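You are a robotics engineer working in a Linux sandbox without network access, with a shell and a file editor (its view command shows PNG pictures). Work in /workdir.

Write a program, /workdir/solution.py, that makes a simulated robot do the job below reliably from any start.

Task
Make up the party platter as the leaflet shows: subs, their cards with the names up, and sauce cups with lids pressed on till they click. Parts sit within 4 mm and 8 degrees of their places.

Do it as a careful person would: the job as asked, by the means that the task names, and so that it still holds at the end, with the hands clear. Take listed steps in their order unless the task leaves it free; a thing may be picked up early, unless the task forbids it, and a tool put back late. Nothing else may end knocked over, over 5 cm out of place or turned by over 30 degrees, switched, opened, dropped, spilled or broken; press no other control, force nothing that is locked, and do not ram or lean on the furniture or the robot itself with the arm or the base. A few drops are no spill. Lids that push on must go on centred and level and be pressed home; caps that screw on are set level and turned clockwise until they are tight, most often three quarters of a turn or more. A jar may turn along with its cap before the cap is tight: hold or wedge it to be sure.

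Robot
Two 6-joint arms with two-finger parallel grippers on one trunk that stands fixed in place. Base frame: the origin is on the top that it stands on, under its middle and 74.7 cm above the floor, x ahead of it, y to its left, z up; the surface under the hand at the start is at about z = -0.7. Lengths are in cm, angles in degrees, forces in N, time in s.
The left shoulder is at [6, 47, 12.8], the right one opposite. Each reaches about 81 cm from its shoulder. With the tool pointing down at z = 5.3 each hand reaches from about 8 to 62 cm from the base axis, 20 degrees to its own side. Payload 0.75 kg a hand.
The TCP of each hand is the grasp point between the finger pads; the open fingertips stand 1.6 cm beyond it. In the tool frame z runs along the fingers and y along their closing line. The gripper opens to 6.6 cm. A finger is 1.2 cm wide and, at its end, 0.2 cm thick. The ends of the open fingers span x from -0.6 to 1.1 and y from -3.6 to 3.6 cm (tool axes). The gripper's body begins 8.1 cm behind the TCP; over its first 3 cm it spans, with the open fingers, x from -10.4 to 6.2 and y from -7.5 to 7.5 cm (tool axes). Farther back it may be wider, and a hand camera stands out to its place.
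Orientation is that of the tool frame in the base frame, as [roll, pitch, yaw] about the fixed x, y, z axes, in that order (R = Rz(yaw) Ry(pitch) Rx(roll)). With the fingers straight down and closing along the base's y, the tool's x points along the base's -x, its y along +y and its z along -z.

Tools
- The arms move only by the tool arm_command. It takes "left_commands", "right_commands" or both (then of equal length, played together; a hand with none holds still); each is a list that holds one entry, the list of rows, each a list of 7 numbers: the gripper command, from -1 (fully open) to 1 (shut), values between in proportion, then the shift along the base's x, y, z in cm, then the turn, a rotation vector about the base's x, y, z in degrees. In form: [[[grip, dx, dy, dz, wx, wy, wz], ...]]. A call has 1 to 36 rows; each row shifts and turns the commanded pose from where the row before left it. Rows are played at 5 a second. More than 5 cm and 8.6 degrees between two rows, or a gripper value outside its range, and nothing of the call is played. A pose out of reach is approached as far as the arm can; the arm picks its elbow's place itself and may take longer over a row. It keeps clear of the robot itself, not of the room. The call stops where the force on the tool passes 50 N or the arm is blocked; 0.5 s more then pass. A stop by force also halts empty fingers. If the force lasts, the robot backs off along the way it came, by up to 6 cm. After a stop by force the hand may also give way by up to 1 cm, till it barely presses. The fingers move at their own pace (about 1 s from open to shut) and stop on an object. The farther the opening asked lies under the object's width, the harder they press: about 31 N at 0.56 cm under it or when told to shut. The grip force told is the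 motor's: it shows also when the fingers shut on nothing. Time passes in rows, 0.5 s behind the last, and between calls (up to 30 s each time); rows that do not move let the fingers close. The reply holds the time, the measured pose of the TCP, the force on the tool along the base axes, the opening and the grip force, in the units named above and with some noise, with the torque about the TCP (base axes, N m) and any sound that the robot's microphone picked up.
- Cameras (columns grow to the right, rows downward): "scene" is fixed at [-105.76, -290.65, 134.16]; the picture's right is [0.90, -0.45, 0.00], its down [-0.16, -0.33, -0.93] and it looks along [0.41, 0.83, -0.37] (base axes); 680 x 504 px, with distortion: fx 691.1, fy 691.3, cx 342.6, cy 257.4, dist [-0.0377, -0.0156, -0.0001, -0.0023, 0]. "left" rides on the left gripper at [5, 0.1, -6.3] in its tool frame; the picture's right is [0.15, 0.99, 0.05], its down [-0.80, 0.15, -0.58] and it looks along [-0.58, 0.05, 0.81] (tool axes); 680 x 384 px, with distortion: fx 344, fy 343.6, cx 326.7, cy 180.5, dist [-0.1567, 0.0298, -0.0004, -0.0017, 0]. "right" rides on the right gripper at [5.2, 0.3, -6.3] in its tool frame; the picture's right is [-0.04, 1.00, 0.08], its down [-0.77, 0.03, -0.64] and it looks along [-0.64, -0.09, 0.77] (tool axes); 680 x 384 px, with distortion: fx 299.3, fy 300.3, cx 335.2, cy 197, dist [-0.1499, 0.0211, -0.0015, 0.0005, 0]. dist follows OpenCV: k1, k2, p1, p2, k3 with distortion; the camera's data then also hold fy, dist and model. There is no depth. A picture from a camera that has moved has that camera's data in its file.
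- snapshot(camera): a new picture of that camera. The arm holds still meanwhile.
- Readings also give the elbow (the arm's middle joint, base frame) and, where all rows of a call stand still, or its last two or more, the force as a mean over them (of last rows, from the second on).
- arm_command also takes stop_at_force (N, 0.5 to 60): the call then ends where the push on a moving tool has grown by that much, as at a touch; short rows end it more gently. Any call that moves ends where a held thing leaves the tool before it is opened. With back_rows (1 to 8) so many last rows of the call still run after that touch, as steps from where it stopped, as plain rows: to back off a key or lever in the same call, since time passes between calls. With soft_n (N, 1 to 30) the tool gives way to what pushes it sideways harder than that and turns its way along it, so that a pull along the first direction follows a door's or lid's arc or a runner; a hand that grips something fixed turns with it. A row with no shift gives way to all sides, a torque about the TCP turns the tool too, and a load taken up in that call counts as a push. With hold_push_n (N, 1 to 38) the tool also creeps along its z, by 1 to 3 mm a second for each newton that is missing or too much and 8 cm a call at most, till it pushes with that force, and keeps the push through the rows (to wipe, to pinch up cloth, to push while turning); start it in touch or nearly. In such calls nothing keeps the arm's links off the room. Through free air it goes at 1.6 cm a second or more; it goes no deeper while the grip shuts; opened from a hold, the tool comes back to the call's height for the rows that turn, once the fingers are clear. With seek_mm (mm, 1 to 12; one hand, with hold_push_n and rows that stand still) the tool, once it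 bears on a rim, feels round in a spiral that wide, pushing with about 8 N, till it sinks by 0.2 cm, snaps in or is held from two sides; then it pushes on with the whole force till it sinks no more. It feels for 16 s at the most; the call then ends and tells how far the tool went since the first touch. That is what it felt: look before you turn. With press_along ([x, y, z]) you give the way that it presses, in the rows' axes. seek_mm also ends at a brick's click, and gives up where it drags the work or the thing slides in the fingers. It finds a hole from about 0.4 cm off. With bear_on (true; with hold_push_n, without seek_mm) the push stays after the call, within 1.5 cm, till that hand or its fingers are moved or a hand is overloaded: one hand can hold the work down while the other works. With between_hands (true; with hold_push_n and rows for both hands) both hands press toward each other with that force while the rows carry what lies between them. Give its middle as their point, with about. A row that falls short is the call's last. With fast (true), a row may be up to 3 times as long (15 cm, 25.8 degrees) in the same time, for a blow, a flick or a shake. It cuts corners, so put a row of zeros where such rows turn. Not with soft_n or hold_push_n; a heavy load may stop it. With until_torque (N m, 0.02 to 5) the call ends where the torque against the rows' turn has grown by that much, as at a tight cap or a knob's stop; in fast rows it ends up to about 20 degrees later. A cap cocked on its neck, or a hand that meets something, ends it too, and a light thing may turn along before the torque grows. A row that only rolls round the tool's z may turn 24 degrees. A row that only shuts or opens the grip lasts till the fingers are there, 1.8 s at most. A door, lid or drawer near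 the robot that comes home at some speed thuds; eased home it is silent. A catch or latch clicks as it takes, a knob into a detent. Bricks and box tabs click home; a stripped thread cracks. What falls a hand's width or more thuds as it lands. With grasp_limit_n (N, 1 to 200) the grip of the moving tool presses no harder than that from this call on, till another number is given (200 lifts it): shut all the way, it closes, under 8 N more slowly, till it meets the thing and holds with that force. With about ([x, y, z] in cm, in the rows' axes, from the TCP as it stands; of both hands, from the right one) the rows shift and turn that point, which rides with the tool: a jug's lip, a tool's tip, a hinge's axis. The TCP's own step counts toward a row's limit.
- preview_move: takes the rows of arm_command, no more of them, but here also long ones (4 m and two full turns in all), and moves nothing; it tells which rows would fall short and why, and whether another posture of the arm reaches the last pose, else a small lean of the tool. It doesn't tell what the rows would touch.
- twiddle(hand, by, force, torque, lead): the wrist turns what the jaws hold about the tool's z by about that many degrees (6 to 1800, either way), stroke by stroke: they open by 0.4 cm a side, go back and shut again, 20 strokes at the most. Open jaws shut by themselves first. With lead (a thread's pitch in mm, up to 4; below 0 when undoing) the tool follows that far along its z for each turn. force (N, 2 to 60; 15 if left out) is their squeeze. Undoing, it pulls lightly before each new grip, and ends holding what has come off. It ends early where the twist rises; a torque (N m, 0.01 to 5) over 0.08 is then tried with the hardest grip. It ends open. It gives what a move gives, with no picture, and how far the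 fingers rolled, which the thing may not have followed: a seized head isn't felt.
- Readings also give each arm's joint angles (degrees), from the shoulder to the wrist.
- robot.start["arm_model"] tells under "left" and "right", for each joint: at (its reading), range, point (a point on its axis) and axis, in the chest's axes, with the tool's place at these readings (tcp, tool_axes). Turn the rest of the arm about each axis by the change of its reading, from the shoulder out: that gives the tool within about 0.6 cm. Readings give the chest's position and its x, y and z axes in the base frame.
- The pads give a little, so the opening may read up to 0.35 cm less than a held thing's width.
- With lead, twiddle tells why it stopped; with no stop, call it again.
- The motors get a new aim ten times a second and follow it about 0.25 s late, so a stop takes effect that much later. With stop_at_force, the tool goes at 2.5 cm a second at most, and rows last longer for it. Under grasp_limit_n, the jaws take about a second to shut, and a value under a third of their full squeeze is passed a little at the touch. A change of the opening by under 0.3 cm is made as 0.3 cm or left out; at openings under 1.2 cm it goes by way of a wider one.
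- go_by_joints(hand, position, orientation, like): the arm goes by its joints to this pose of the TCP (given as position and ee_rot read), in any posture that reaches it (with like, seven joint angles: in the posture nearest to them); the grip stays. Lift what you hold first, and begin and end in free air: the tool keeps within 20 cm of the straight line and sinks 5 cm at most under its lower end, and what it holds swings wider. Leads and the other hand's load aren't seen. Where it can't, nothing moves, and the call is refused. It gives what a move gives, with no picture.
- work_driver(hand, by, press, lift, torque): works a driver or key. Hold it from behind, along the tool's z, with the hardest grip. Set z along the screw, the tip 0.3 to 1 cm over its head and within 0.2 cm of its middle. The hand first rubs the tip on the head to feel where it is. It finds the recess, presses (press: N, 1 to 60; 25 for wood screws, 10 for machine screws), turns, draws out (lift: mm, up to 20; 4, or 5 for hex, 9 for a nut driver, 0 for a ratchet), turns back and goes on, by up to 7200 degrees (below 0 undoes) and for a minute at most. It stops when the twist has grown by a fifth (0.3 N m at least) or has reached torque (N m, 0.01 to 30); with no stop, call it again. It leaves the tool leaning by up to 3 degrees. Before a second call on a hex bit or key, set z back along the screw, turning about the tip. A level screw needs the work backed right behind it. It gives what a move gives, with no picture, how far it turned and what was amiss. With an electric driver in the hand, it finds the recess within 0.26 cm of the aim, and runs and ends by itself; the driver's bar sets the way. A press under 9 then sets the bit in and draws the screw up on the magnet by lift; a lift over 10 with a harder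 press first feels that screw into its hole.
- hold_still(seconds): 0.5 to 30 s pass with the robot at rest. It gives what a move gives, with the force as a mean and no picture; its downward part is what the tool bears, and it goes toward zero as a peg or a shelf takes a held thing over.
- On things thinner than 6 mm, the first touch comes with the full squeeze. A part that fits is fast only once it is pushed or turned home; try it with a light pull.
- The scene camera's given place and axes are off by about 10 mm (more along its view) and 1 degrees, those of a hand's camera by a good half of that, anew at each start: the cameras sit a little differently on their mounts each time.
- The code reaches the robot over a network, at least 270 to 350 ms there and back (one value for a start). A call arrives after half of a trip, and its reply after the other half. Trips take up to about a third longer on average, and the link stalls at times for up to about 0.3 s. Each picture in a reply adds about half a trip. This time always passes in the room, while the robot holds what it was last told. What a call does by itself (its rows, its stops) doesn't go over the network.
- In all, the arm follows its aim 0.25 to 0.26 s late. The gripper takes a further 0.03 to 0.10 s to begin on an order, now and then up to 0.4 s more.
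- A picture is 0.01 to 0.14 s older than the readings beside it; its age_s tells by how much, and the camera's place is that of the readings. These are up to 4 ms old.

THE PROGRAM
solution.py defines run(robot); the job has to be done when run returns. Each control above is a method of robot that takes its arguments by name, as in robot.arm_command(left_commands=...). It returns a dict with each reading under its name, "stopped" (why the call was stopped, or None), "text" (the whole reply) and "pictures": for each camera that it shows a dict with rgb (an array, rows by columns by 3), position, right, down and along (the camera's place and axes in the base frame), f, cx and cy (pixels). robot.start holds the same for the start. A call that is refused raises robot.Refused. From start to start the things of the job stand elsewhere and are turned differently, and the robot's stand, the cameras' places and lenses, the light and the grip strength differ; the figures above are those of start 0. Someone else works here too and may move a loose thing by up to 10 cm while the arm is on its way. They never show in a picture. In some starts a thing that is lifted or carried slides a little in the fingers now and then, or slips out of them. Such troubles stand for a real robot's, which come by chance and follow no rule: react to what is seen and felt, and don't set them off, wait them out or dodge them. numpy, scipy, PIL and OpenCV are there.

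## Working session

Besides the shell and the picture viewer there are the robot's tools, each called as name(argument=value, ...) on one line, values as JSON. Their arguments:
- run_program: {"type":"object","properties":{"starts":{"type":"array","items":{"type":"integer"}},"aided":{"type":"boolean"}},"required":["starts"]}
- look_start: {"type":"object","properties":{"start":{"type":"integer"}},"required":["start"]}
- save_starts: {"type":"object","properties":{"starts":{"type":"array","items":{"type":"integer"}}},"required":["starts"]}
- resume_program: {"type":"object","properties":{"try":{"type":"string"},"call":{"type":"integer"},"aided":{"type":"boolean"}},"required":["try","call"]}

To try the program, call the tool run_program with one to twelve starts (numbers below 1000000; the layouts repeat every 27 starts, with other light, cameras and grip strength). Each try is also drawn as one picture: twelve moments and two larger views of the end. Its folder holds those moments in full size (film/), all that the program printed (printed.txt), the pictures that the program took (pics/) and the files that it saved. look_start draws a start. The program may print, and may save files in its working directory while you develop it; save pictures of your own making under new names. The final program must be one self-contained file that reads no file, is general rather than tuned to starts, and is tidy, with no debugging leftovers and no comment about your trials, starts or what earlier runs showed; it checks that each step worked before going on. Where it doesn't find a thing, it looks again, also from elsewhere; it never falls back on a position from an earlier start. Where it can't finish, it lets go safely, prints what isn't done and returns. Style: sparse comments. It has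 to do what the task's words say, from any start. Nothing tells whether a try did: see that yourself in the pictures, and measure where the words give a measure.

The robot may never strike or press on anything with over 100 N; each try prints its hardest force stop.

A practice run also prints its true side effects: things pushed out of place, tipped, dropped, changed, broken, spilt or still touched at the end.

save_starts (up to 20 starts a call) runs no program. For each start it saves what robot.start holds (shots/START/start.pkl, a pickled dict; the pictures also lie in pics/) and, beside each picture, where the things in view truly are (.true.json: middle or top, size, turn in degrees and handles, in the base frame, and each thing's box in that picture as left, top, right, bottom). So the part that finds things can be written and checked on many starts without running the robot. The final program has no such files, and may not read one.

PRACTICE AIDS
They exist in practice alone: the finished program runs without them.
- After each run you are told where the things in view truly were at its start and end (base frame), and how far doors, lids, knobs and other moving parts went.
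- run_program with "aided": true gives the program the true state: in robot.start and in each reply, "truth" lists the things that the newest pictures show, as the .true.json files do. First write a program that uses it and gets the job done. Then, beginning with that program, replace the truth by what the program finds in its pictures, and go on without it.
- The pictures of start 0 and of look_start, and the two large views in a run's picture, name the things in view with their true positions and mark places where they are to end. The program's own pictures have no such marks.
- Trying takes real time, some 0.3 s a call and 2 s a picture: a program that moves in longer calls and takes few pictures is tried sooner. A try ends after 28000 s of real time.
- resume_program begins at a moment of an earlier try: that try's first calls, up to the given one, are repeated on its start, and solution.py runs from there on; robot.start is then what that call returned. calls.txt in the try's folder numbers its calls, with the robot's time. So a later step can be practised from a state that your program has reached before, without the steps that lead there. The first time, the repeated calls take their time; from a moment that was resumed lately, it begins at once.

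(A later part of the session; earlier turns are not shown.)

```bash
cd /workdir; sed -n 1,290p src/e_parts.py
```

```text
# ---------------------------------------------------------------- the parts

# Typical chromas: red less green and green less blue, over the brightest of the three.
FLAVOURS = {"ham": (0.6, 0.03), "turkey": (-0.16, -0.3), "veggie": (-0.36, 0.37)}
SAUCES = {"marinara": (0.52, 0.06), "garlic": (0.04, 0.1), "pesto": (-0.09, 0.44), "honey mustard": (0.17, 0.43)}


def tinted(rgb, flavour):
    """How much of a flavour's colour (red, blue, green) there is; over 158 counts as that colour."""
    r, g, b = np.moveaxis(rgb, -1, 0)
    if flavour == "ham":
        tint, low, high = np.minimum(r - 2 * g + b, 1.2 * (r - b)), 0.02, 0.58
    elif flavour == "turkey":
        tint, low, high = np.minimum(b - r, 3 * (b - g)), -0.2, 0.44
    else:
        tint, low, high = np.minimum(g - r, 2 * (g - b)), -0.15, 0.33
    return np.clip((tint / (np.maximum(np.maximum(r, g), b) + 20) - low) / (high - low), 0, 1) * 255


def leafy(rgb):
    return 160 + 300 * (rgb[..., 1] - rgb[..., 0]) / (rgb[..., 0] + rgb[..., 1] + 20)


def lettuce(rgb):
    return 128 + 400 * (3 * rgb[..., 1] - rgb.sum(-1)) / (rgb.sum(-1) + 30)


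def pale(rgb):
    return 16 * np.sqrt(np.minimum(rgb[..., 1], rgb[..., 2]))


def whitest(rgb):
    tone = rgb.min(2)
    return 700 * (tone / np.percentile(tone, 99) - 0.55)


def chroma(rgb):
    return -np.diff(rgb, axis=-1) / (rgb.max(-1, keepdims=True) + 20)


def name_by_colour(colours, palette):
    """Gives each of the chromas a different name from the palette."""
    cost = np.sum((np.array(colours)[:, None] - np.array(list(palette.values()))) ** 2, 2)
    return [list(palette)[k] for k in linear_sum_assignment(cost)[1]]


def best_views(views, point, count):
    """The views that show the place round a point largest and most nearly whole."""
    ring = Edges.circle(point, 3.0, 8).points
    worth = [v.sees(ring).mean() ** 3 * v.f[0] * (v.T[2, 3] - point[2]) ** 0.5
             / np.linalg.norm(v.T[:3, 3] - point) ** 1.5 if v.T[2, 3] > point[2] else 0 for v in views]
    return [views[k] for k in np.argsort(worth)[::-1][:count] if worth[k] >= 0.15 * max(worth)]


class Solid:
    """A box, to keep the hands off, with its upright edges rounded."""

    def __init__(self, T, half, rounding=0.0):
        self.T, self.half, self.rounding = T, np.array(half, float), rounding

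    def corners(self):
        out = Edges.circle((0, 0, 0), 1, 16).points @ rot_z(11.25)
        ring = np.sign(out) * (self.half - self.rounding) + out * self.rounding * 1.02
        return apply(self.T, np.r_[ring + self.half[2] * UP, ring - self.half[2] * UP])

    def distance(self, points):
        q = np.abs(apply(inv(self.T), points)) - self.half
        x, y, z = q[..., 0] + self.rounding, q[..., 1] + self.rounding, q[..., 2]
        side = np.hypot(np.maximum(x, 0), np.maximum(y, 0)) + np.minimum(np.maximum(x, y), 0) - self.rounding
        return np.hypot(np.maximum(side, 0), np.maximum(z, 0)) + np.minimum(np.maximum(side, z), 0)


def pinch(point, R, depth):
    """The tool's pose that has the point between its pads, that far beyond the TCP."""
    return pose(point, R) @ pose((-TIP[0], 0, -depth))


class Part:
    """Its frame lies in its middle, z up as it is to stand. Sizes are for scale 1."""

    LEEWAY = 0.3
    # Extra cost of each grasp for taking the part, and for seating it.
    LIFTING = SEATING = 0.0

    def __init__(self, T, scale, flavour=None):
        self.T, self.scale, self.flavour = T, scale, flavour
        self.half = np.array(self.HALF) * scale
        self.fit = Fit(T)
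        self.seat = None

    def __str__(self):
        return f"{self.flavour or 'sauce'} {type(self).__name__.lower()}"

    @property
    def at(self):
        return self.T[:3, 3]

    @property
    def mark(self):
        """The middle of what the part is recognised by."""
        return self.at

    @property
    def opening(self):
        return min(2 * self.half[1] + 2.0, OPEN)

    def solid(self):
        return Solid(self.T, self.half)

    def sways(self):
        return [self.T]

    def flipped(self, views, T):
        """From -1 to 1: how far the views speak for top and bottom being the other way round than at this pose."""
        return 0.0

    def end_on(self, eyes):
        """From 0 to 1: how little of the part shows from each of these places."""
        return 0.0

    def leading_in(self, Ts, grasps):
        """The poses that the hand goes through to seat the part, for each pose that it ends in."""
        return [Ts]

    def turn_onto(self, direction):
        """The least turn that lays one of the part's axes along the direction."""
        axes = np.r_[self.T[:3, :3].T, -self.T[:3, :3].T]
        return turn_between(axes[(axes @ direction).argmax()], direction)

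    def model_in_grip(self, axis, width):
        return self.model

    def clamped(self, hold):
        """The nearest pose in the tool's frame that the jaws allow."""
        return hold

    def turns(self):
        return np.array([pose(R=rot_z(yaw)) for yaw in range(0, 360, self.ALIKE)])


class Coloured(Part):
    """A part that is found by its flavour's colour."""

    ALIKE = 180

    @classmethod
    def search(cls, views, scale, table, within, flavour, fallen):
        seeds, found = [], []
        for view in views:
            mask = cv2.morphologyEx((view.layer(tinted, flavour) > 158) * view.free, cv2.MORPH_OPEN, np.ones((3, 3)))
            _, _, stats, centres = cv2.connectedComponentsWithStats(mask)
            points = view.on_level(centres, table + 4.5 * scale)
            ranges = np.linalg.norm(points - view.T[:3, 3], axis=1)
            areas = stats[:, 4] * (ranges / view.f[0]) ** 2
            seeds += [(r / min(a, 12), p, view) for p, r, a in zip(points[1:], ranges[1:], areas[1:])
                      if 1.5 < a < 160 and r < 60 and within(p)]
        tried = []
        for _, point, view in sorted(seeds, key=lambda seed: seed[0]):
            ray = unit(point - view.T[:3, 3])
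            if any(np.linalg.norm(point - p) < 2 for p in tried) or any(
                    np.linalg.norm(np.cross(ray, part.at - point)) < 3.4 for part in found if part.fit.share > 0.75):
                continue
            tried.append(point)
            part = cls(pose(point), scale, flavour)
            if part.home_in(best_views(views, point, 5), table) > 0.55 and within(part.at):
                found.append(part)
        return found

    def end_on(self, eyes):
        return (unit(eyes - self.at) @ self.T[:3, 0]) ** 4

    def agreement(self, views, Ts):
        """How well colour is there, and is missing, where the part at each of the poses would have it so."""
        points, normals, coloured = self.patches()
        P, N = placed(Ts, points * self.scale), normals @ np.swapaxes(Ts[:, :3, :3], 1, 2)
        there, count = 0, 1e-3
        for view in views:
            tint, seen = view.probe(view.layer(tinted, self.flavour), P)
            weight = seen * np.clip(N @ unit(view.T[:3, 3] - self.at) - 0.1, 0, 0.5)
            there, count = there + weight * np.clip((tint - 120) / 60, 0, 1), count + weight
        explained = there[:, coloured].sum(1)
        contrast = explained / count[:, coloured].sum(1) - there[:, ~coloured].sum(1) / count[:, ~coloured].sum(1)
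        return np.maximum(contrast - 0.3, 0) * explained ** 0.4

    def home_in(self, views, table):
        steps = np.array(list(itertools.product(np.arange(-3, 3.1, 1.0), repeat=2)))
        closer = np.array([nudge((x, y, 0, 0, 0, 18 * a)) for x, y, a in itertools.product((-0.3, 0, 0.3), repeat=3)])
        guesses = []
        for rests in self.rests():
            Ts = np.array([pose((*(self.at[:2] + step), table + z), R) for z, R in rests for step in steps])
            for _ in range(3):
                scores = self.agreement(views, Ts)
                T = Ts[scores.argmax()]
                Ts = pose(T[:3, 3]) @ closer @ pose(R=T)
            guesses.append((scores.max(), T))
        least = max(0.3, 0.7 * max(score for score, _ in guesses))
        self.choose(views, [fit_edges(views, self.model, T, self.LOOSE, self.REACHES) for score, T in guesses if score > least])
        if self.fit.share > 0.4:
            self.tell_face(views)
        return self.fit.share * (self.fit.hits > 30)

    def choose(self, views, fits):
        if fits:
            scores = self.agreement(views, np.array([fit.T for fit in fits]))
            worth = [fit.hits ** 0.3 * fit.share * score * (1 + 0.1 * max(fit.T[2, 2], 0) ** 8)
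                     * (1 - 0.3 * self.flipped(views, fit.T)) for fit, score in zip(fits, scores)]
            self.fit = fits[np.argmax(worth)]
            self.T = self.fit.T

    def tell_face(self, views):
        self.choose(views, [fit_edges(views, self.model, T, (0.5, 0.5, 0.5, 3, 4, 4), (6, 4, 4)) for T in self.faces()])


def loaf(count):
    """Evenly spaced points round a sub's cross-section, and their normals."""
    a = np.linspace(0, 2 * np.pi, 800)
    rim = np.c_[0 * a, np.cos(a), np.sin(a)]
    rim = np.sign(rim) * np.abs(rim) ** (2 / np.where(rim[:, 2:] > 0, 2.8, 3.8)) * [0, 2.7, 2.6]
    length = np.r_[0, np.cumsum(np.linalg.norm(np.diff(rim, axis=0), axis=1))]
    points = np.array([np.interp(np.arange(count) * length[-1] / count, length, r) for r in rim.T]).T
    return points, unit(np.cross(np.roll(points, -1, 0) - np.roll(points, 1, 0), (1, 0, 0)))


class Sub(Coloured):
    HALF, BAND = (4.2, 2.65, 2.55), 1.96
    LOOSE, REACHES = (1, 1, 1, 8, 12, 15), (13, 9, 6, 4)
    SQUEEZE, STANDOFF, BROADSIDE, PLAY = 3.6, 5.0, 3, (0.6, 0.6, 0.6, 8, 5, 5)
    LIFTING, SEATING = np.repeat([0, 1.5], 80), np.repeat([0, np.inf], 80)
    SECTION, NORMALS = loaf(144)
    WRAPPED = (SECTION[:, 2] > 0) | (np.abs(SECTION[:, 1]) > 1.8)

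    def solid(self):
        return Solid(self.T @ pose(R=rot_y(90)), self.half[::-1], 1.5 * self.scale)

    def grasps(self):
        return np.array([pinch((0, 0, 0), rot_x(roll) @ downward(0, pitch), 0.6 if roll % 90 else 1.1)
                         for roll in (0, 90, 22, -22) for pitch in range(-180, 180, 9)])

    def rests(self):
        lying = [[(self.half[2] + z, rot_z(yaw) @ rot_x(roll)) for z in (0, 1.2) for yaw in range(first, first + 90, 18)]
                 for first in (0, 90) for roll in (0, 180)]
        return lying + [[(self.half[0] + z, rot_z(yaw) @ rot_y(90)) for z in (0, 1.2) for yaw in range(0, 360, 45)]]

    def faces(self):
        if abs(self.T[2, 0]) > 0.7:
            return [self.T @ pose(R=rot_x(roll)) for roll in range(0, 360, 30)]
        level = rot_z(bearing(self.T[:3, 0])) @ rot_y(-np.degrees(np.arcsin(self.T[2, 0])))
        return [pose(self.at, level @ rot_x(roll + lean)) for roll in range(0, 360, 90) for lean in (0, 25, -25)]

    def patches(self):
        along = np.repeat([-3.8, -2.6, -1.4, 0, 1.4, 2.6, 3.8], 12)
        return (np.tile(self.SECTION[::12], (7, 1)) + along[:, None] * [1, 0, 0], np.tile(self.NORMALS[::12], (7, 1)),
                (np.abs(along) < self.BAND) & np.tile(self.WRAPPED[::12], 7))

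    def model(self, view, eye):
        eye, x = eye / self.scale, np.array([self.BAND, 0, 0])
        facing = np.sum(unit(eye - self.SECTION) * self.NORMALS, 1)
        every = 4 if eye @ eye > 150 else 2
        seen = np.flatnonzero((facing * self.WRAPPED)[::every] > 0.2) * every
        band = [Edges(self.SECTION[seen] + s * x, np.cross(x, self.NORMALS[seen]), -s * x) for s in (1, -1)]
        for k in np.flatnonzero((facing * np.roll(facing, 1) < 0) & self.WRAPPED):
            band.append(Edges.line(self.SECTION[k] - x, self.SECTION[k] + x, -self.NORMALS[k], 8, 0.1))
        for k in np.flatnonzero((self.WRAPPED != np.roll(self.WRAPPED, 1)) & (facing > 0.3)):
            band.append(Edges.line(self.SECTION[k] - x, self.SECTION[k] + x, self.SECTION[k] * [0, 1, 0], 8, 0.1))
        return [(Edges.join(band).scaled(self.scale), view.layer(tinted, self.flavour), 35, "tint"),
                (self.filling(eye), view.layer(leafy), 12, "step")]

    def filling(self, eye):
        """The line on which lettuce lies on tomato, as far as it faces the eye."""
        line = Edges.rectangle((0, 0, 0.12), self.HALF[:2], 3.0)
        line = line[(line.facing(eye) > 0.3) & (np.abs(line.points[:, 0]) > self.BAND + 0.3)]
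        return Edges(line.points * self.scale, line.along, UP)

    def flipped(self, views, T):
        votes = []
        for view in views:
            line = self.filling(apply(inv(T), view.T[:3, 3]) / self.scale).points
            if len(line):
                green, seen = view.probe(view.layer(lettuce), apply(T, line[:, None] + np.outer((0.2, -0.62), UP)))
                votes += list(np.tanh((green[:, 1] - green[:, 0]) / 50)[seen.all(1)])
        return np.sum(votes) / (len(votes) + 1)

    def model_in_grip(self, axis, width):
        squash = pose(R=np.eye(3) - (1 - width / (2 * self.half[1])) * np.outer(axis, axis))
        return lambda view, eye: [(edges.placed(squash), *rest) for edges, *rest in self.model(view, eye)]


def upright_frame(half_width, low, high, y, density=4):
```

```bash
cd /workdir; sed -n 291,540p src/e_parts.py; cat src/g_survey.py
```

```text
    return Edges.rectangle((0, (low + high) / 2, -y), (half_width, (high - low) / 2), density).placed(pose(R=rot_x(90)))


class Card(Coloured):
    HALF, LABEL, LEEWAY, TILT = (3.13, 0.125, 3.95), (2.79, 1.06, 3.6), 0.7, 9
    LOOSE, REACHES = (1, 1, 0.5, 3, 3, 15), (8, 6, 4)
    SQUEEZE, STANDOFF, BROADSIDE, PLAY = 200, 3.4, 6, (0.5, 0.5, 0.3, 2, 2, 5)
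    # Two hands fit on a card only where they lean well apart.
    LEANS = np.arange(-45, 46, 9)
    GIVING, TAKING = np.where(abs(LEANS) > 40, 0, np.inf), np.where(abs(LEANS) > 30, 0, np.inf)

    def grasps(self):
        return np.array([pinch((-lean / 27 * self.scale, 0, self.half[2] - 1.3), downward(0, lean), 0.8)
                         for lean in self.LEANS])

    def rests(self):
        return [[(self.half[2] + 0.45, rot_z(yaw)) for yaw in range(first, first + 60, 12)] for first in (0, 60, 120)] \
            + [[(self.half[1], rot_z(yaw) @ rot_x(90)) for yaw in range(0, 360, 24)]]

    def faces(self):
        return [self.T, self.T @ pose(R=rot_y(180))]

    def sways(self):
        return [backed(backed(self.T, self.half[2]) @ pose(R=rot_x(lean)), -self.half[2]) for lean in (0, 4, -4)]

    def leading_in(self, Ts, grasps):
        corners = [pose(self.half * (side, 0, -1)) for side in (-1, 1)]
        tips = np.array([at @ pose(R=rot_y(side * self.TILT)) @ inv(at) for side, at in zip((-1, 1), corners)])
        return [Ts, Ts @ np.linalg.inv(grasps) @ tips[(grasps[..., 0, 3] > 0) * 1] @ grasps]

    def share_of_rack(self):
        return Solid(self.T @ pose((0.4 - self.half[2]) * UP), np.array([4.3, 2.2, 0.85]) * self.scale)

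    def patches(self):
        points = np.array(list(itertools.product((-4, -2.2, 0, 2.2, 4), (-0.125, 0.125), (-0.6, 0.5, 1.7, 3.0, 3.8))))
        coloured = (np.abs(points[:, 0]) < 3) & ((points[:, 2] < self.LABEL[1]) | (points[:, 2] > self.LABEL[2]))
        return points, np.sign(points) * [0, 1, 0], coloured

    def model_in_grip(self, axis, width):
        return lambda view, eye: self.model(view, eye, -4)

    def clamped(self, hold):
        normal = hold[:3, 1] * np.sign(hold[1, 1])
        return moved(hold, np.r_[0, -hold[1, 3], 0, turn_between(normal, np.array([0, 1, 0]))])

    def model(self, view, eye, lowest=-2.7):
        eye = eye / self.scale
        front, density = np.sign(eye[1]) * self.HALF[1], 4 if eye @ eye > 250 else 10
        rim = upright_frame(self.HALF[0], -self.HALF[2], self.HALF[2], 0, density)
        rim, label = rim[rim.points[:, 2] > lowest], upright_frame(*self.LABEL, front, density)
        near = rim.facing(eye) > 0
        rim = Edges(rim.points + np.where(near, -front, front)[:, None] * [0, 1, 0], rim.along, -rim.bright)
        if abs(unit(eye)[1]) < 0.15:
            # Seen edge on: both sides of the near edges, and the far end of the top.
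            label, end = label[label.facing(eye) > 0], -np.sign(eye[0])
            label.points[:, 1] *= 1.1
            parts = [Edges(rim.points, rim.along, (0, front, 0))[near], Edges(label.points, label.along, (0, -front, 0)),
                     Edges([(end * self.HALF[0], 0, self.HALF[2])] * 4, (0, 1, 0), (-end, 0, 0))]
        else:
            parts = [rim, label]
        return [(Edges.join(parts).scaled(self.scale), view.layer(tinted, self.flavour), 25, "tint")]


class Round(Part):
    """A part that is found by its white rim, given by radius, height and width."""

    ALIKE, SQUEEZE, BROADSIDE, PLAY = 15, 4.5, 0, (0.6, 0.6, 0.2, 0.5, 0.5, 0.01)

    def solid(self):
        return Solid(self.T, self.half, self.half[0])

    @property
    def mark(self):
        return apply(self.T, self.RIM[1] * self.scale * UP)

    def white_inside(self):
        return False

    def model(self, view, eye):
        radius, height, width = np.array(self.RIM) * self.scale
        outer, middle, inner = (Edges.circle((0, 0, height), radius + k * width / 2, 48, -1 if k > 0 else 1) for k in (1, 0, -1))
        apart = middle.facing(eye) < (-0.25 if self.white_inside() else 1)
        if width * view.f[0] * eye[2] / (eye @ eye) > 5.5:
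            return [(Edges.join([outer, inner[apart]]), view.layer(pale), 5 + view.grain, "step")]
        return [(middle[apart], view.layer(pale), 3 + view.grain, "line"), (outer[~apart], view.layer(pale), 8, "step")]

    @classmethod
    def search(cls, views, scale, table, within, flavour, fallen):
        pitch, level = 0.2, table + (cls.HALF[2] + cls.RIM[1]) * scale
        around = level_grid((-3.6, 3.7), (-3.6, 3.7), 0, pitch)
        off = (np.linalg.norm(around, axis=2) - cls.RIM[0] * scale) / 0.22
        ring, disc = -off * np.exp(-off ** 2 / 2), -np.exp(-(off - 0.5) ** 2 / 2)
        kernels = [unit(around) * (profile / np.abs(profile).sum())[..., None] for profile in (ring, disc)[:1 + (cls is Cup)]]
        seeds = []
        for view in views:
            x, y, _ = view.T[:3, 3] + 15 * view.T[:3, 2]
            grid = level_grid((x - 30, x + 30), (y - 30, y + 30), level, pitch)
            tone = cv2.GaussianBlur(sample(view.layer(pale), view.project(grid)), (0, 0), 0.7)
            slope = np.array(np.gradient(tone)) * view.sees(grid)
            slope /= np.hypot(*slope) + 2.5
            score = np.max([sum(cv2.filter2D(slope[k], -1, kernel[..., k]) for k in (0, 1)) for kernel in kernels], 0)
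            peaks = (score > 0.15) & (score == cv2.dilate(score, np.ones((15, 15))))
            seeds += [seed for seed in zip(score[peaks], grid[peaks]) if within(seed[1])]
        tried, found = [], []
        for _, point in sorted(seeds, key=lambda seed: -seed[0]):
            claimed = any(np.linalg.norm(point - part.at) < 5 for part in found if part.fit.share > 0.9)
            if len(tried) < (30 if fallen else 100) and not claimed and all(np.linalg.norm(point - p) > 0.6 for p in tried):
                tried.append(point)
                part = cls(pose(point - cls.RIM[1] * scale * UP), scale, flavour)
                if part.home_in(best_views(views, point, 5), fallen) > 0.55 and abs(part.at[2] - table - part.half[2]) < 1.2:
                    found.append(part)
        return found

    def home_in(self, views, fallen):
        self.colour = self.inside(views)
        if fallen:
            Ts = [self.T @ nudge((0, 0, 0, *lean)) for lean in [(0, 0, 0)] + [25 * heading(a) for a in range(0, 360, 72)]]
            self.fit = max((fit_edges(views, self.model, T, (1, 1, 1, 12, 12, 0.01), (12, 8, 5, 4)) for T in Ts),
                           key=lambda fit: fit.merit)
        else:
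            self.fit = fit_edges(views, self.model, self.T, (0.6, 0.6, 0.04, 0.6, 0.6, 0.01), (6, 4, 4))
        self.T = self.fit.T
        if self.fit.hits <= (66 if fallen else 30):
            return 0
        self.colour = self.inside(views)
        return self.fit.share - 0.15 * fallen

    def inside(self, views):
        points = apply(self.T, Edges.circle((0, 0, self.half[2] - 0.6), 1.3 * self.scale, 16).points)
        return np.median(np.vstack([chroma(sample(v.rgb, v.project(points)))[v.sees(points)] for v in views]), 0)


class Cup(Round):
    HALF, RIM = (2.68, 2.68, 1.8), (2.61, 1.8, 0.22)
    STANDOFF = 3.0

    def grasps(self):
        return np.array([pinch((0, 0, self.half[2] - 0.15), downward(0, pitch), 0) for pitch in range(-45, 46, 9)])

    def white_inside(self):
        return np.linalg.norm(self.colour - SAUCES["garlic"]) < 0.2


class Lid(Round):
    HALF, RIM = (3.0, 3.0, 0.5), (2.825, 0.28, 0.33)
    STANDOFF = 2.0

    def grasps(self):
        return np.array([pinch((0, 0, 0.22 - self.half[2] + abs(pitch) / 130), downward(0, pitch), TIP[2])
                         for pitch in range(-36, 37, 9)])

    def model(self, view, eye):
        if eye @ eye > 130:
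            return super().model(view, eye)
        hole = Edges.circle((0, 0, self.RIM[1]), 2.73, 40)
        hole.points[hole.facing(eye / self.scale) < 0, 2] = -self.HALF[2]
        edges = Edges.join([hole, Edges.circle((0, 0, self.RIM[1]), self.HALF[0], 64, -1)])
        return [(edges.scaled(self.scale), view.layer(pale), 3 + view.grain, "step")]


def distinct(parts):
    """Of finds that claim the same place, keeps the best."""
    kept = []
    for part in sorted(parts, key=lambda p: -p.fit.share * min(p.fit.hits, 90) ** 0.3):
        if all(other.solid().distance(part.at) > 1.2 and part.solid().distance(other.at) > 1.2 for other in kept):
            kept.append(part)
    return kept


class Leaflet:
    """Its frame lies in the middle of its lower edge, with y up the sheet."""

    WIDTH, HEIGHT = 42.0, 29.7

    def __init__(self, views, platter):
        self.scale, self.T = 0.97, None
        (_, y, _), foot = platter.T[:3, 3], platter.table + 0.8
        Ts = np.array([pose((x, y + dy, foot), rot_z(yaw - 90) @ rot_x(59))
                       for x in np.arange(44, 68, 1.2) for dy in range(-20, 21, 2) for yaw in range(-16, 17, 4)])
        views = [v for dy in (12, -12) for v in best_views(views, np.array([58, y + dy, foot + 6]), 3)]
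        rough, options = Ts[self.contrast(views, self.outline()[::3], Ts, 1.0, 2.0).argmax()], []
        for self.scale in np.arange(0.88, 1.12, 0.025):
            fit = fit_edges(views, self.model, rough, (2, 1, 1.5, 3, 3, 2), (24, 16, 10, 6))
            options.append((fit.merit * self.margin_share(views, fit.T) ** 4, self.scale, fit.T))
        _, self.scale, self.T = max(options, key=lambda option: option[0])

    @staticmethod
    def contrast(views, edges, Ts, white, dark):
        """For each pose, how much whiter it is on the edges' bright side than on their dark side."""
        pairs, score = [placed(Ts, edges.points + d * edges.bright) for d in (white, -dark)], 0
        for view in views:
            (bright, a), (other, b) = (view.probe(view.layer(whitest), P) for P in pairs)
            score = score + np.sum((bright - other) * a * b, 1)
        return score

    def margin_share(self, views, T):
        """How much of the sheet's margin is no darker than what lies beyond it."""
        edges, tests = self.outline().placed(T), []
        for view in views:
            (inner, a), (outer, b) = (view.probe(view.layer(pale), edges.points + d * edges.bright) for d in (0.25, -0.5))
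            tests += list((inner > outer)[a & b])
        return np.sum(tests) / (len(tests) + 1)

    def outline(self):
        edges = Edges.rectangle((0, self.HEIGHT / 2, 0), (self.WIDTH / 2, self.HEIGHT / 2), 2).scaled(self.scale)
        return Edges(edges.points, edges.along, -edges.bright)

    def model(self, view, eye):
        return [(self.outline(), view.layer(pale), 8, "step")]

    def solid(self):
        half = np.array([self.WIDTH + 2, self.HEIGHT + 2, 8]) * self.scale / 2
        return Solid(self.T @ pose((0, half[1] - 1, -half[2])), half)

    def hides(self, points):
        local = apply(inv(self.T), points)
        return (np.abs(local[..., 0]) < self.WIDTH * self.scale / 2) & (local[..., 2] < 1)

    def plan_at(self):
        return self.T @ pose(np.array([13.4, 4.4, 0]) * self.scale)

    def read_plan(self, views):
        """The flavours of the columns and the sauces of the wells, from the picture from above."""
        size = 0.272 * self.scale
        frame = Platter.RIM[::12].scaled(size)
        Ts = self.plan_at() @ np.array([pose(p) for p in level_grid((-5, 5.1), (-2.5, 2.6), 0, 0.5).reshape(-1, 3)])
        for view in best_views(views, self.plan_at()[:3, 3], 4):
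            T = Ts[self.contrast([view], frame, Ts, 0.5, 0.5).argmax()]
            fit = fit_edges([view], lambda v, eye: [(frame, v.grey, 25, "step")], T, (1, 1, 1, 2, 2, 2), (10, 6, 4))
            if fit.hits > 0.8 * len(frame):
                spots = np.array(sum(Platter.POCKETS, []) + Platter.WELLS)[:, None] + Edges.circle((0, 0, 0), 1, 8).points
                colours = np.median(chroma(sample(view.rgb, view.project(apply(fit.T, spots * size)))), 1)
                return name_by_colour(colours[:6].reshape(3, 2, 2).mean(1), FLAVOURS), name_by_colour(colours[6:], SAUCES)


def find_board(views, platter, leaflet):
    """The white cutting board beside the platter, with a margin."""
    grid = level_grid((5, 65), (-65, 65), platter.table + 1.2, 0.6)
    tones, seen = map(np.array, zip(*(view.probe(view.layer(whitest), grid) for view in views)))
    white = np.sum(seen * np.clip((tones - 170) / 60, -1, 1), 0) / np.maximum(seen.sum(0), 1)
    beside = np.linalg.norm(grid - platter.T[:3, 3], axis=2) < 52
    return Solid(find_oblong(grid, np.where(beside & ~leaflet.hides(grid), white, -1), (11.7, 13.2)), (13.5, 15, 3))


# ---------------------------------------------------------------- getting to know the table

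class Survey(Planner):
    """Looks the table over, calibrates both arms on the platter and finds the parts."""

    WANTED = [(Sub, f, 2) for f in FLAVOURS] + [(Card, f, 1) for f in FLAVOURS] + [(Cup, None, 4), (Lid, None, 4)]
    ROUND = ((-5, 18, 21, -35, -25), (0, 27, 24, -65, -15), (0, 42, 22, -50, -12), (0, 44, 22, 0, -8), (22, 44, 22, 0, -8),
             (24, 28, 23, 0, -22), (12, 15, 21, 0, -28), (42, 15, 21, 0, -28), (72, 15, 21, 0, -28), (95, 22, 22, 0, -22),
             (72, 28, 23, 0, -22), (48, 28, 23, 0, -22), (45, 42, 22, 0, -12), (70, 40, 22, 0, -12))
    ANGLES = ((0, 25, 0, 26), (-45, 20, -10, 21), (-85, 0, 15, 24), (-10, -8, 20, 27),
              (15, 0, -20, 20), (50, 15, 10, 25), (90, -5, -15, 21), (130, -15, -10, 24))

    def __init__(self, robot):
        super().__init__(robot)
        self.views, self.sights, self.fingers = [], [], {name: [] for name in HANDS}

    def look_from(self, arm, T):
        with suppress(Blocked):
            arm.follow(arm.arc(arm.T, T))
        self.views.append(arm.look())
        return self.views[-1]

    def swing_back(self, arm):
        with suppress(Blocked):
            arm.follow(arm.arc(arm.T, self.home(arm)))

    def adjust(self):
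        calibrate(self.arms, self.platter, self.sights, self.fingers)
        for view in self.views:
            self.arms[HANDS.index(view.hand)].locate(view)

    def count(self, arm):
        return sum(view.hand == arm.name for view, _, _ in self.sights)

    def sight(self, arm, view):
        fit = self.platter.lock(view, self.platter.T, tries=4) if self.count(arm) else self.platter.search(view)
        if fit.hits > 100 and fit.share > 0.85:
            if not self.sights:
                self.platter.T = pose(fit.T[:3, 3], rot_z(bearing(fit.T[:3, 0])))
            fit.T = inv(view.T) @ fit.T
            self.sights.append((view, fit, self.platter.scale))
            self.adjust()

    def study_platter(self, arm):
        earlier = [view for view in self.views if view.hand == arm.name]
        for farther in (0, 4):
            for yaw, pitch, roll, distance in self.ANGLES:
                centre = self.platter.T[:3, 3]
                R = downward(bearing(centre - arm.kin.shoulder) - arm.side * yaw, pitch, -arm.side * roll)
                T = arm.drawn_in(arm.aimed_at(centre, distance + farther, R), 2.5)
                T[0, 3], T[2, 3] = min(T[0, 3], 42), max(T[2, 3], 14)
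                if arm.reaches(T):
                    self.sight(arm, self.look_from(arm, T))
            if self.count(arm) >= 5:
                break
        else:
            raise Failure(f"the {arm.name} hand can't make out the platter")
        for view in earlier:
            if view.sees(apply(self.platter.T, Platter.HOLLOWS.points)).mean() > 0.3:
                self.sight(arm, view)
        x, y, _ = self.platter.T[:3, 3]
        self.look_from(arm, arm.drawn_in(pose((min(x + 4, 44), y + arm.side * 5, 20), downward(0, 22)), 2))
        self.swing_back(arm)

    def get_bearings(self):
        for arm in self.arms:
            arm.glide(arm.drawn_in(shifted(arm.T, max(24 - arm.T[2, 3], 0) * UP)))
            for arm.asked, out in ((2.5, 30), (4.5, 26), (OPEN, 22)):
                self.look_from(arm, arm.spot(5, out, 22, 0, -20))
            self.fingers[arm.name] = measure_mount(arm, self.views[-3:])
        self.adjust()
        for arm in self.arms:
            for spot in self.ROUND:
                self.look_from(arm, arm.spot(*spot))
            if arm is self.arms[0]:
                self.swing_back(arm)
        self.platter.T = black_oblong(self.views, self.platter.scale, self.platter.T[2, 3])
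        for arm in self.arms[::-1]:
            self.study_platter(arm)
        self.leaflet = Leaflet(self.views, self.platter)
        self.fixtures = self.robot_solids() + [self.leaflet.solid()]
        self.board = find_board(self.views, self.platter, self.leaflet)

    def on_table(self, point):
        near = min(np.hypot(*(point - arm.kin.shoulder)[:2]) for arm in self.arms) < 76
        return near and point[0] > -8 and not self.leaflet.hides(point)

    def search(self, kind, flavour, views, within=lambda point: True, height=0.0):
        """Finds on the table, or lying anyhow on something of about that height."""
        return kind.search(views, self.platter.scale, self.platter.table + height,
                           lambda point: self.on_table(point) and within(point), flavour, height > 0)

    def look_round(self, variant):
        """New pictures of the whole table."""
        views = []
        for arm in self.arms:
            self.park(self.other(arm))
            for swing, out, z, yaw, pitch in self.ROUND:
                T = arm.spot(swing + 5 * variant, out + 3 * (-1) ** variant, z, yaw + 20 * (-1) ** variant, pitch)
                if self.strain(arm, T[None])[0] < 6:
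                    with suppress(Blocked):
                        self.travel(arm, T)
                    views.append(arm.look())
        return views

    def count_parts(self):
        found = distinct([part for kind, flavour, _ in self.WANTED for part in self.search(kind, flavour, self.views)])
        self.parts = sum(([part for part in found if isinstance(part, kind) and part.flavour == flavour][:number]
                          for kind, flavour, number in self.WANTED), [])
        self.rack = {part: part.share_of_rack() for part in self.parts if isinstance(part, Card)}
        if cups := [part for part in self.parts if isinstance(part, Cup)]:
            for cup, sauce in zip(cups, name_by_colour([cup.colour for cup in cups], SAUCES)):
                cup.flavour = sauce
        return len(self.parts) == sum(number for _, _, number in self.WANTED)

    def take_stock(self):
        for variant in (1, 2, 3):
            if self.count_parts() or variant == 3:
                break
            self.views += self.look_round(variant)

    def look_at(self, point, distance, dislike=None, arm=None):
        """A picture of the place, by the given arm or else by the one that gets there best."""
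        arm = arm or min(self.arms, key=lambda a: np.linalg.norm(point - a.kin.shoulder))
        if not self.other(arm).load:
            self.park(self.other(arm))
        arm.asked = OPEN
        with suppress(Blocked):
            self.travel(arm, self.vantage(arm, point, distance, dislike))
        return arm.look()

    def read_leaflet(self):
        plan = self.leaflet.read_plan(self.views)
        for distance, arm in itertools.product((22, 30), self.arms[::-1]):
            if not plan:
                view = self.look_at(self.leaflet.plan_at()[:3, 3], distance, lambda Ts: 4 * Ts[:, 0, 0], arm)
                plan = self.leaflet.read_plan([view])
        if not plan:
            raise Failure("the leaflet can't be read")
        return plan

    def visible(self, view, part=None):
        solids = [other.solid() for other in self.parts if other is not part and not isinstance(other, Lid)]
        if part:
            rays = np.linspace(part.solid().corners(), view.T[:3, 3], 30)
            solids = [solid for solid in solids if solid.distance(rays[1:]).min() < 0]
        return view.without([solid.corners() for solid in solids] + self.arms[view.hand == HANDS[0]].hulls())

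    def unsunk(self, model, T):
        """The model without the edges that lie down in the platter."""
        platter = self.platter.solid()
        return lambda view, eye: [(edges[platter.distance(apply(T, edges.points)) > 0.1], *rest)
                                  for edges, *rest in model(view, eye)]

    def confirm(self, part, views):
        """Whether the part shows about where it is thought to be; if so its pose is brought up to date."""
        fit, views = Fit(part.T), [self.visible(view, part) for view in views]
        for T, reaches in itertools.product(part.sways(), ((22, 14, 9, 6, 5), (9, 6, 5))):
            fit = max(fit, fit_edges(views, self.unsunk(part.model, T), T, part.PLAY, reaches), key=lambda f: f.merit)
            if fit.least_share > 0.85:
                break
        right_way_up = part.seat is not None or part.flipped(views, fit.T) < 0.5
        if good := fit.least_share > 0.6 and fit.hits > 20 and right_way_up:
            part.T, part.fit = fit.T, fit
        return good

    def pick_out(self, part, views, radius, heights=(0,)):
        """Takes the part to be the first of its sort, that near to where it was, which isn't known as another."""
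        old = part.at[:2].copy()
        alike = [other for other in self.parts if other is not part and (isinstance(part, Round) or str(other) == str(part))]
        finds = [self.search(type(part), part.flavour, views, lambda p: np.hypot(*(p[:2] - old)) < radius, z) for z in heights]
        for find in distinct(sum(finds, [])):
            known = any(np.linalg.norm(find.mark - other.mark) < (3 if type(other) is type(part) else 0.35) for other in alike)
            if not known and not (isinstance(part, Cup) and np.linalg.norm(find.colour - part.colour) > 0.2):
                part.T, part.fit, part.seat = find.T, find.fit, None
                return True
        return False

    def find_again(self, part):
        point, views, anywhere = np.r_[part.at[:2], self.platter.table + 2], [], (0, 1, 2.8, 4.6)

        def dislike(Ts):
            cameras = Ts @ np.mean([arm.mount for arm in self.arms], 0)
            return 9 * (Ts[:, 2, 3] < 12) + 9 * (unit(cameras[:, :3, 3] - point)[:, 2] < 0.78) + sum(
                0.5 * Ts[:, :3, 0] @ view.tool[:3, 0] + 4 * np.exp(-np.sum((cameras - view.T)[:, :2, 3] ** 2, 1) / 100)
                for view in views)

        for distance, heights in ((20, ()), (22, (0,)), (25, (0,)), (28, anywhere), (34, (0,)), (34, anywhere)):
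            views.append(self.look_at(point, distance, dislike))
            if self.pick_out(part, views, distance, heights):
                break
        else:
            if not any(self.pick_out(part, views + self.look_round(variant), 200, anywhere) for variant in (0, 1)):
                raise Failure(f"the {part} is nowhere to be seen")
        for card in self.rack if part in self.rack else ():
            if card.seat is None and self.pick_out(card, views, 15) and card.T[2, 2] > 0.9:
                self.rack[card] = card.share_of_rack()

    def platter_in(self, views):
        """The platter's pose as the first view has it, if it shows where expected. Ties the other views to that."""
        platter, clear, play = self.platter, [self.visible(view) for view in views], (0.7, 0.7, 0.1, 0.3, 0.3, 1.5)
        starts = [fit_edges(clear, model, platter.T, play, (24, 16, 10)).T for model in (platter.outline, platter.with_foot)]
        T = max((fit_edges(clear, platter.with_foot, platter.T, play, (8, 6, 5), start) for start in [platter.T] + starts),
                key=lambda fit: fit.merit).T
        fits = [fit_edges([view], platter.with_foot, T, (0.1, 0.1, 0.05, 0.2, 0.2, 0.3), (6, 4, 3)) for view in clear]
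        if sum(fit.hits - 0.55 * fit.tried for fit in fits) < 8:
            return None
        poses = [fit.T if fit.share > 0.6 else T for fit in fits]
        for view, seen in zip(views[1:], poses[1:]):
            view.T = poses[0] @ inv(seen) @ view.T
        return poses[0]

    def move_platter(self, T):
        self.platter.T = pose((*T[:2, 3], self.platter.T[2, 3]), rot_z(bearing(T[:3, 0])))
        for part in self.parts:
            if part.seat is not None:
                part.T = self.platter.T @ part.seat

    def find_platter_again(self):
        arms = [arm for arm in self.arms if not arm.load]
        self.platter.loads = [type(part)(part.seat, part.scale).solid() for part in self.parts if part.seat is not None]
        for distance, way, arm in itertools.product((25, 31), (0, 70, -70), arms):
            view = self.look_at(self.platter.T[:3, 3], distance, lambda Ts: Ts[:, :3, 0] @ heading(way), arm)
            old = self.platter.T
            for guess in (lambda: old, lambda: self.platter.lock(view, old).T, lambda: self.platter.search(view).T):
                self.move_platter(guess())
                if (T := self.platter_in([view])) is not None:
                    return self.move_platter(T)
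            self.move_platter(old)
        raise Failure("the platter can't be found again")
```

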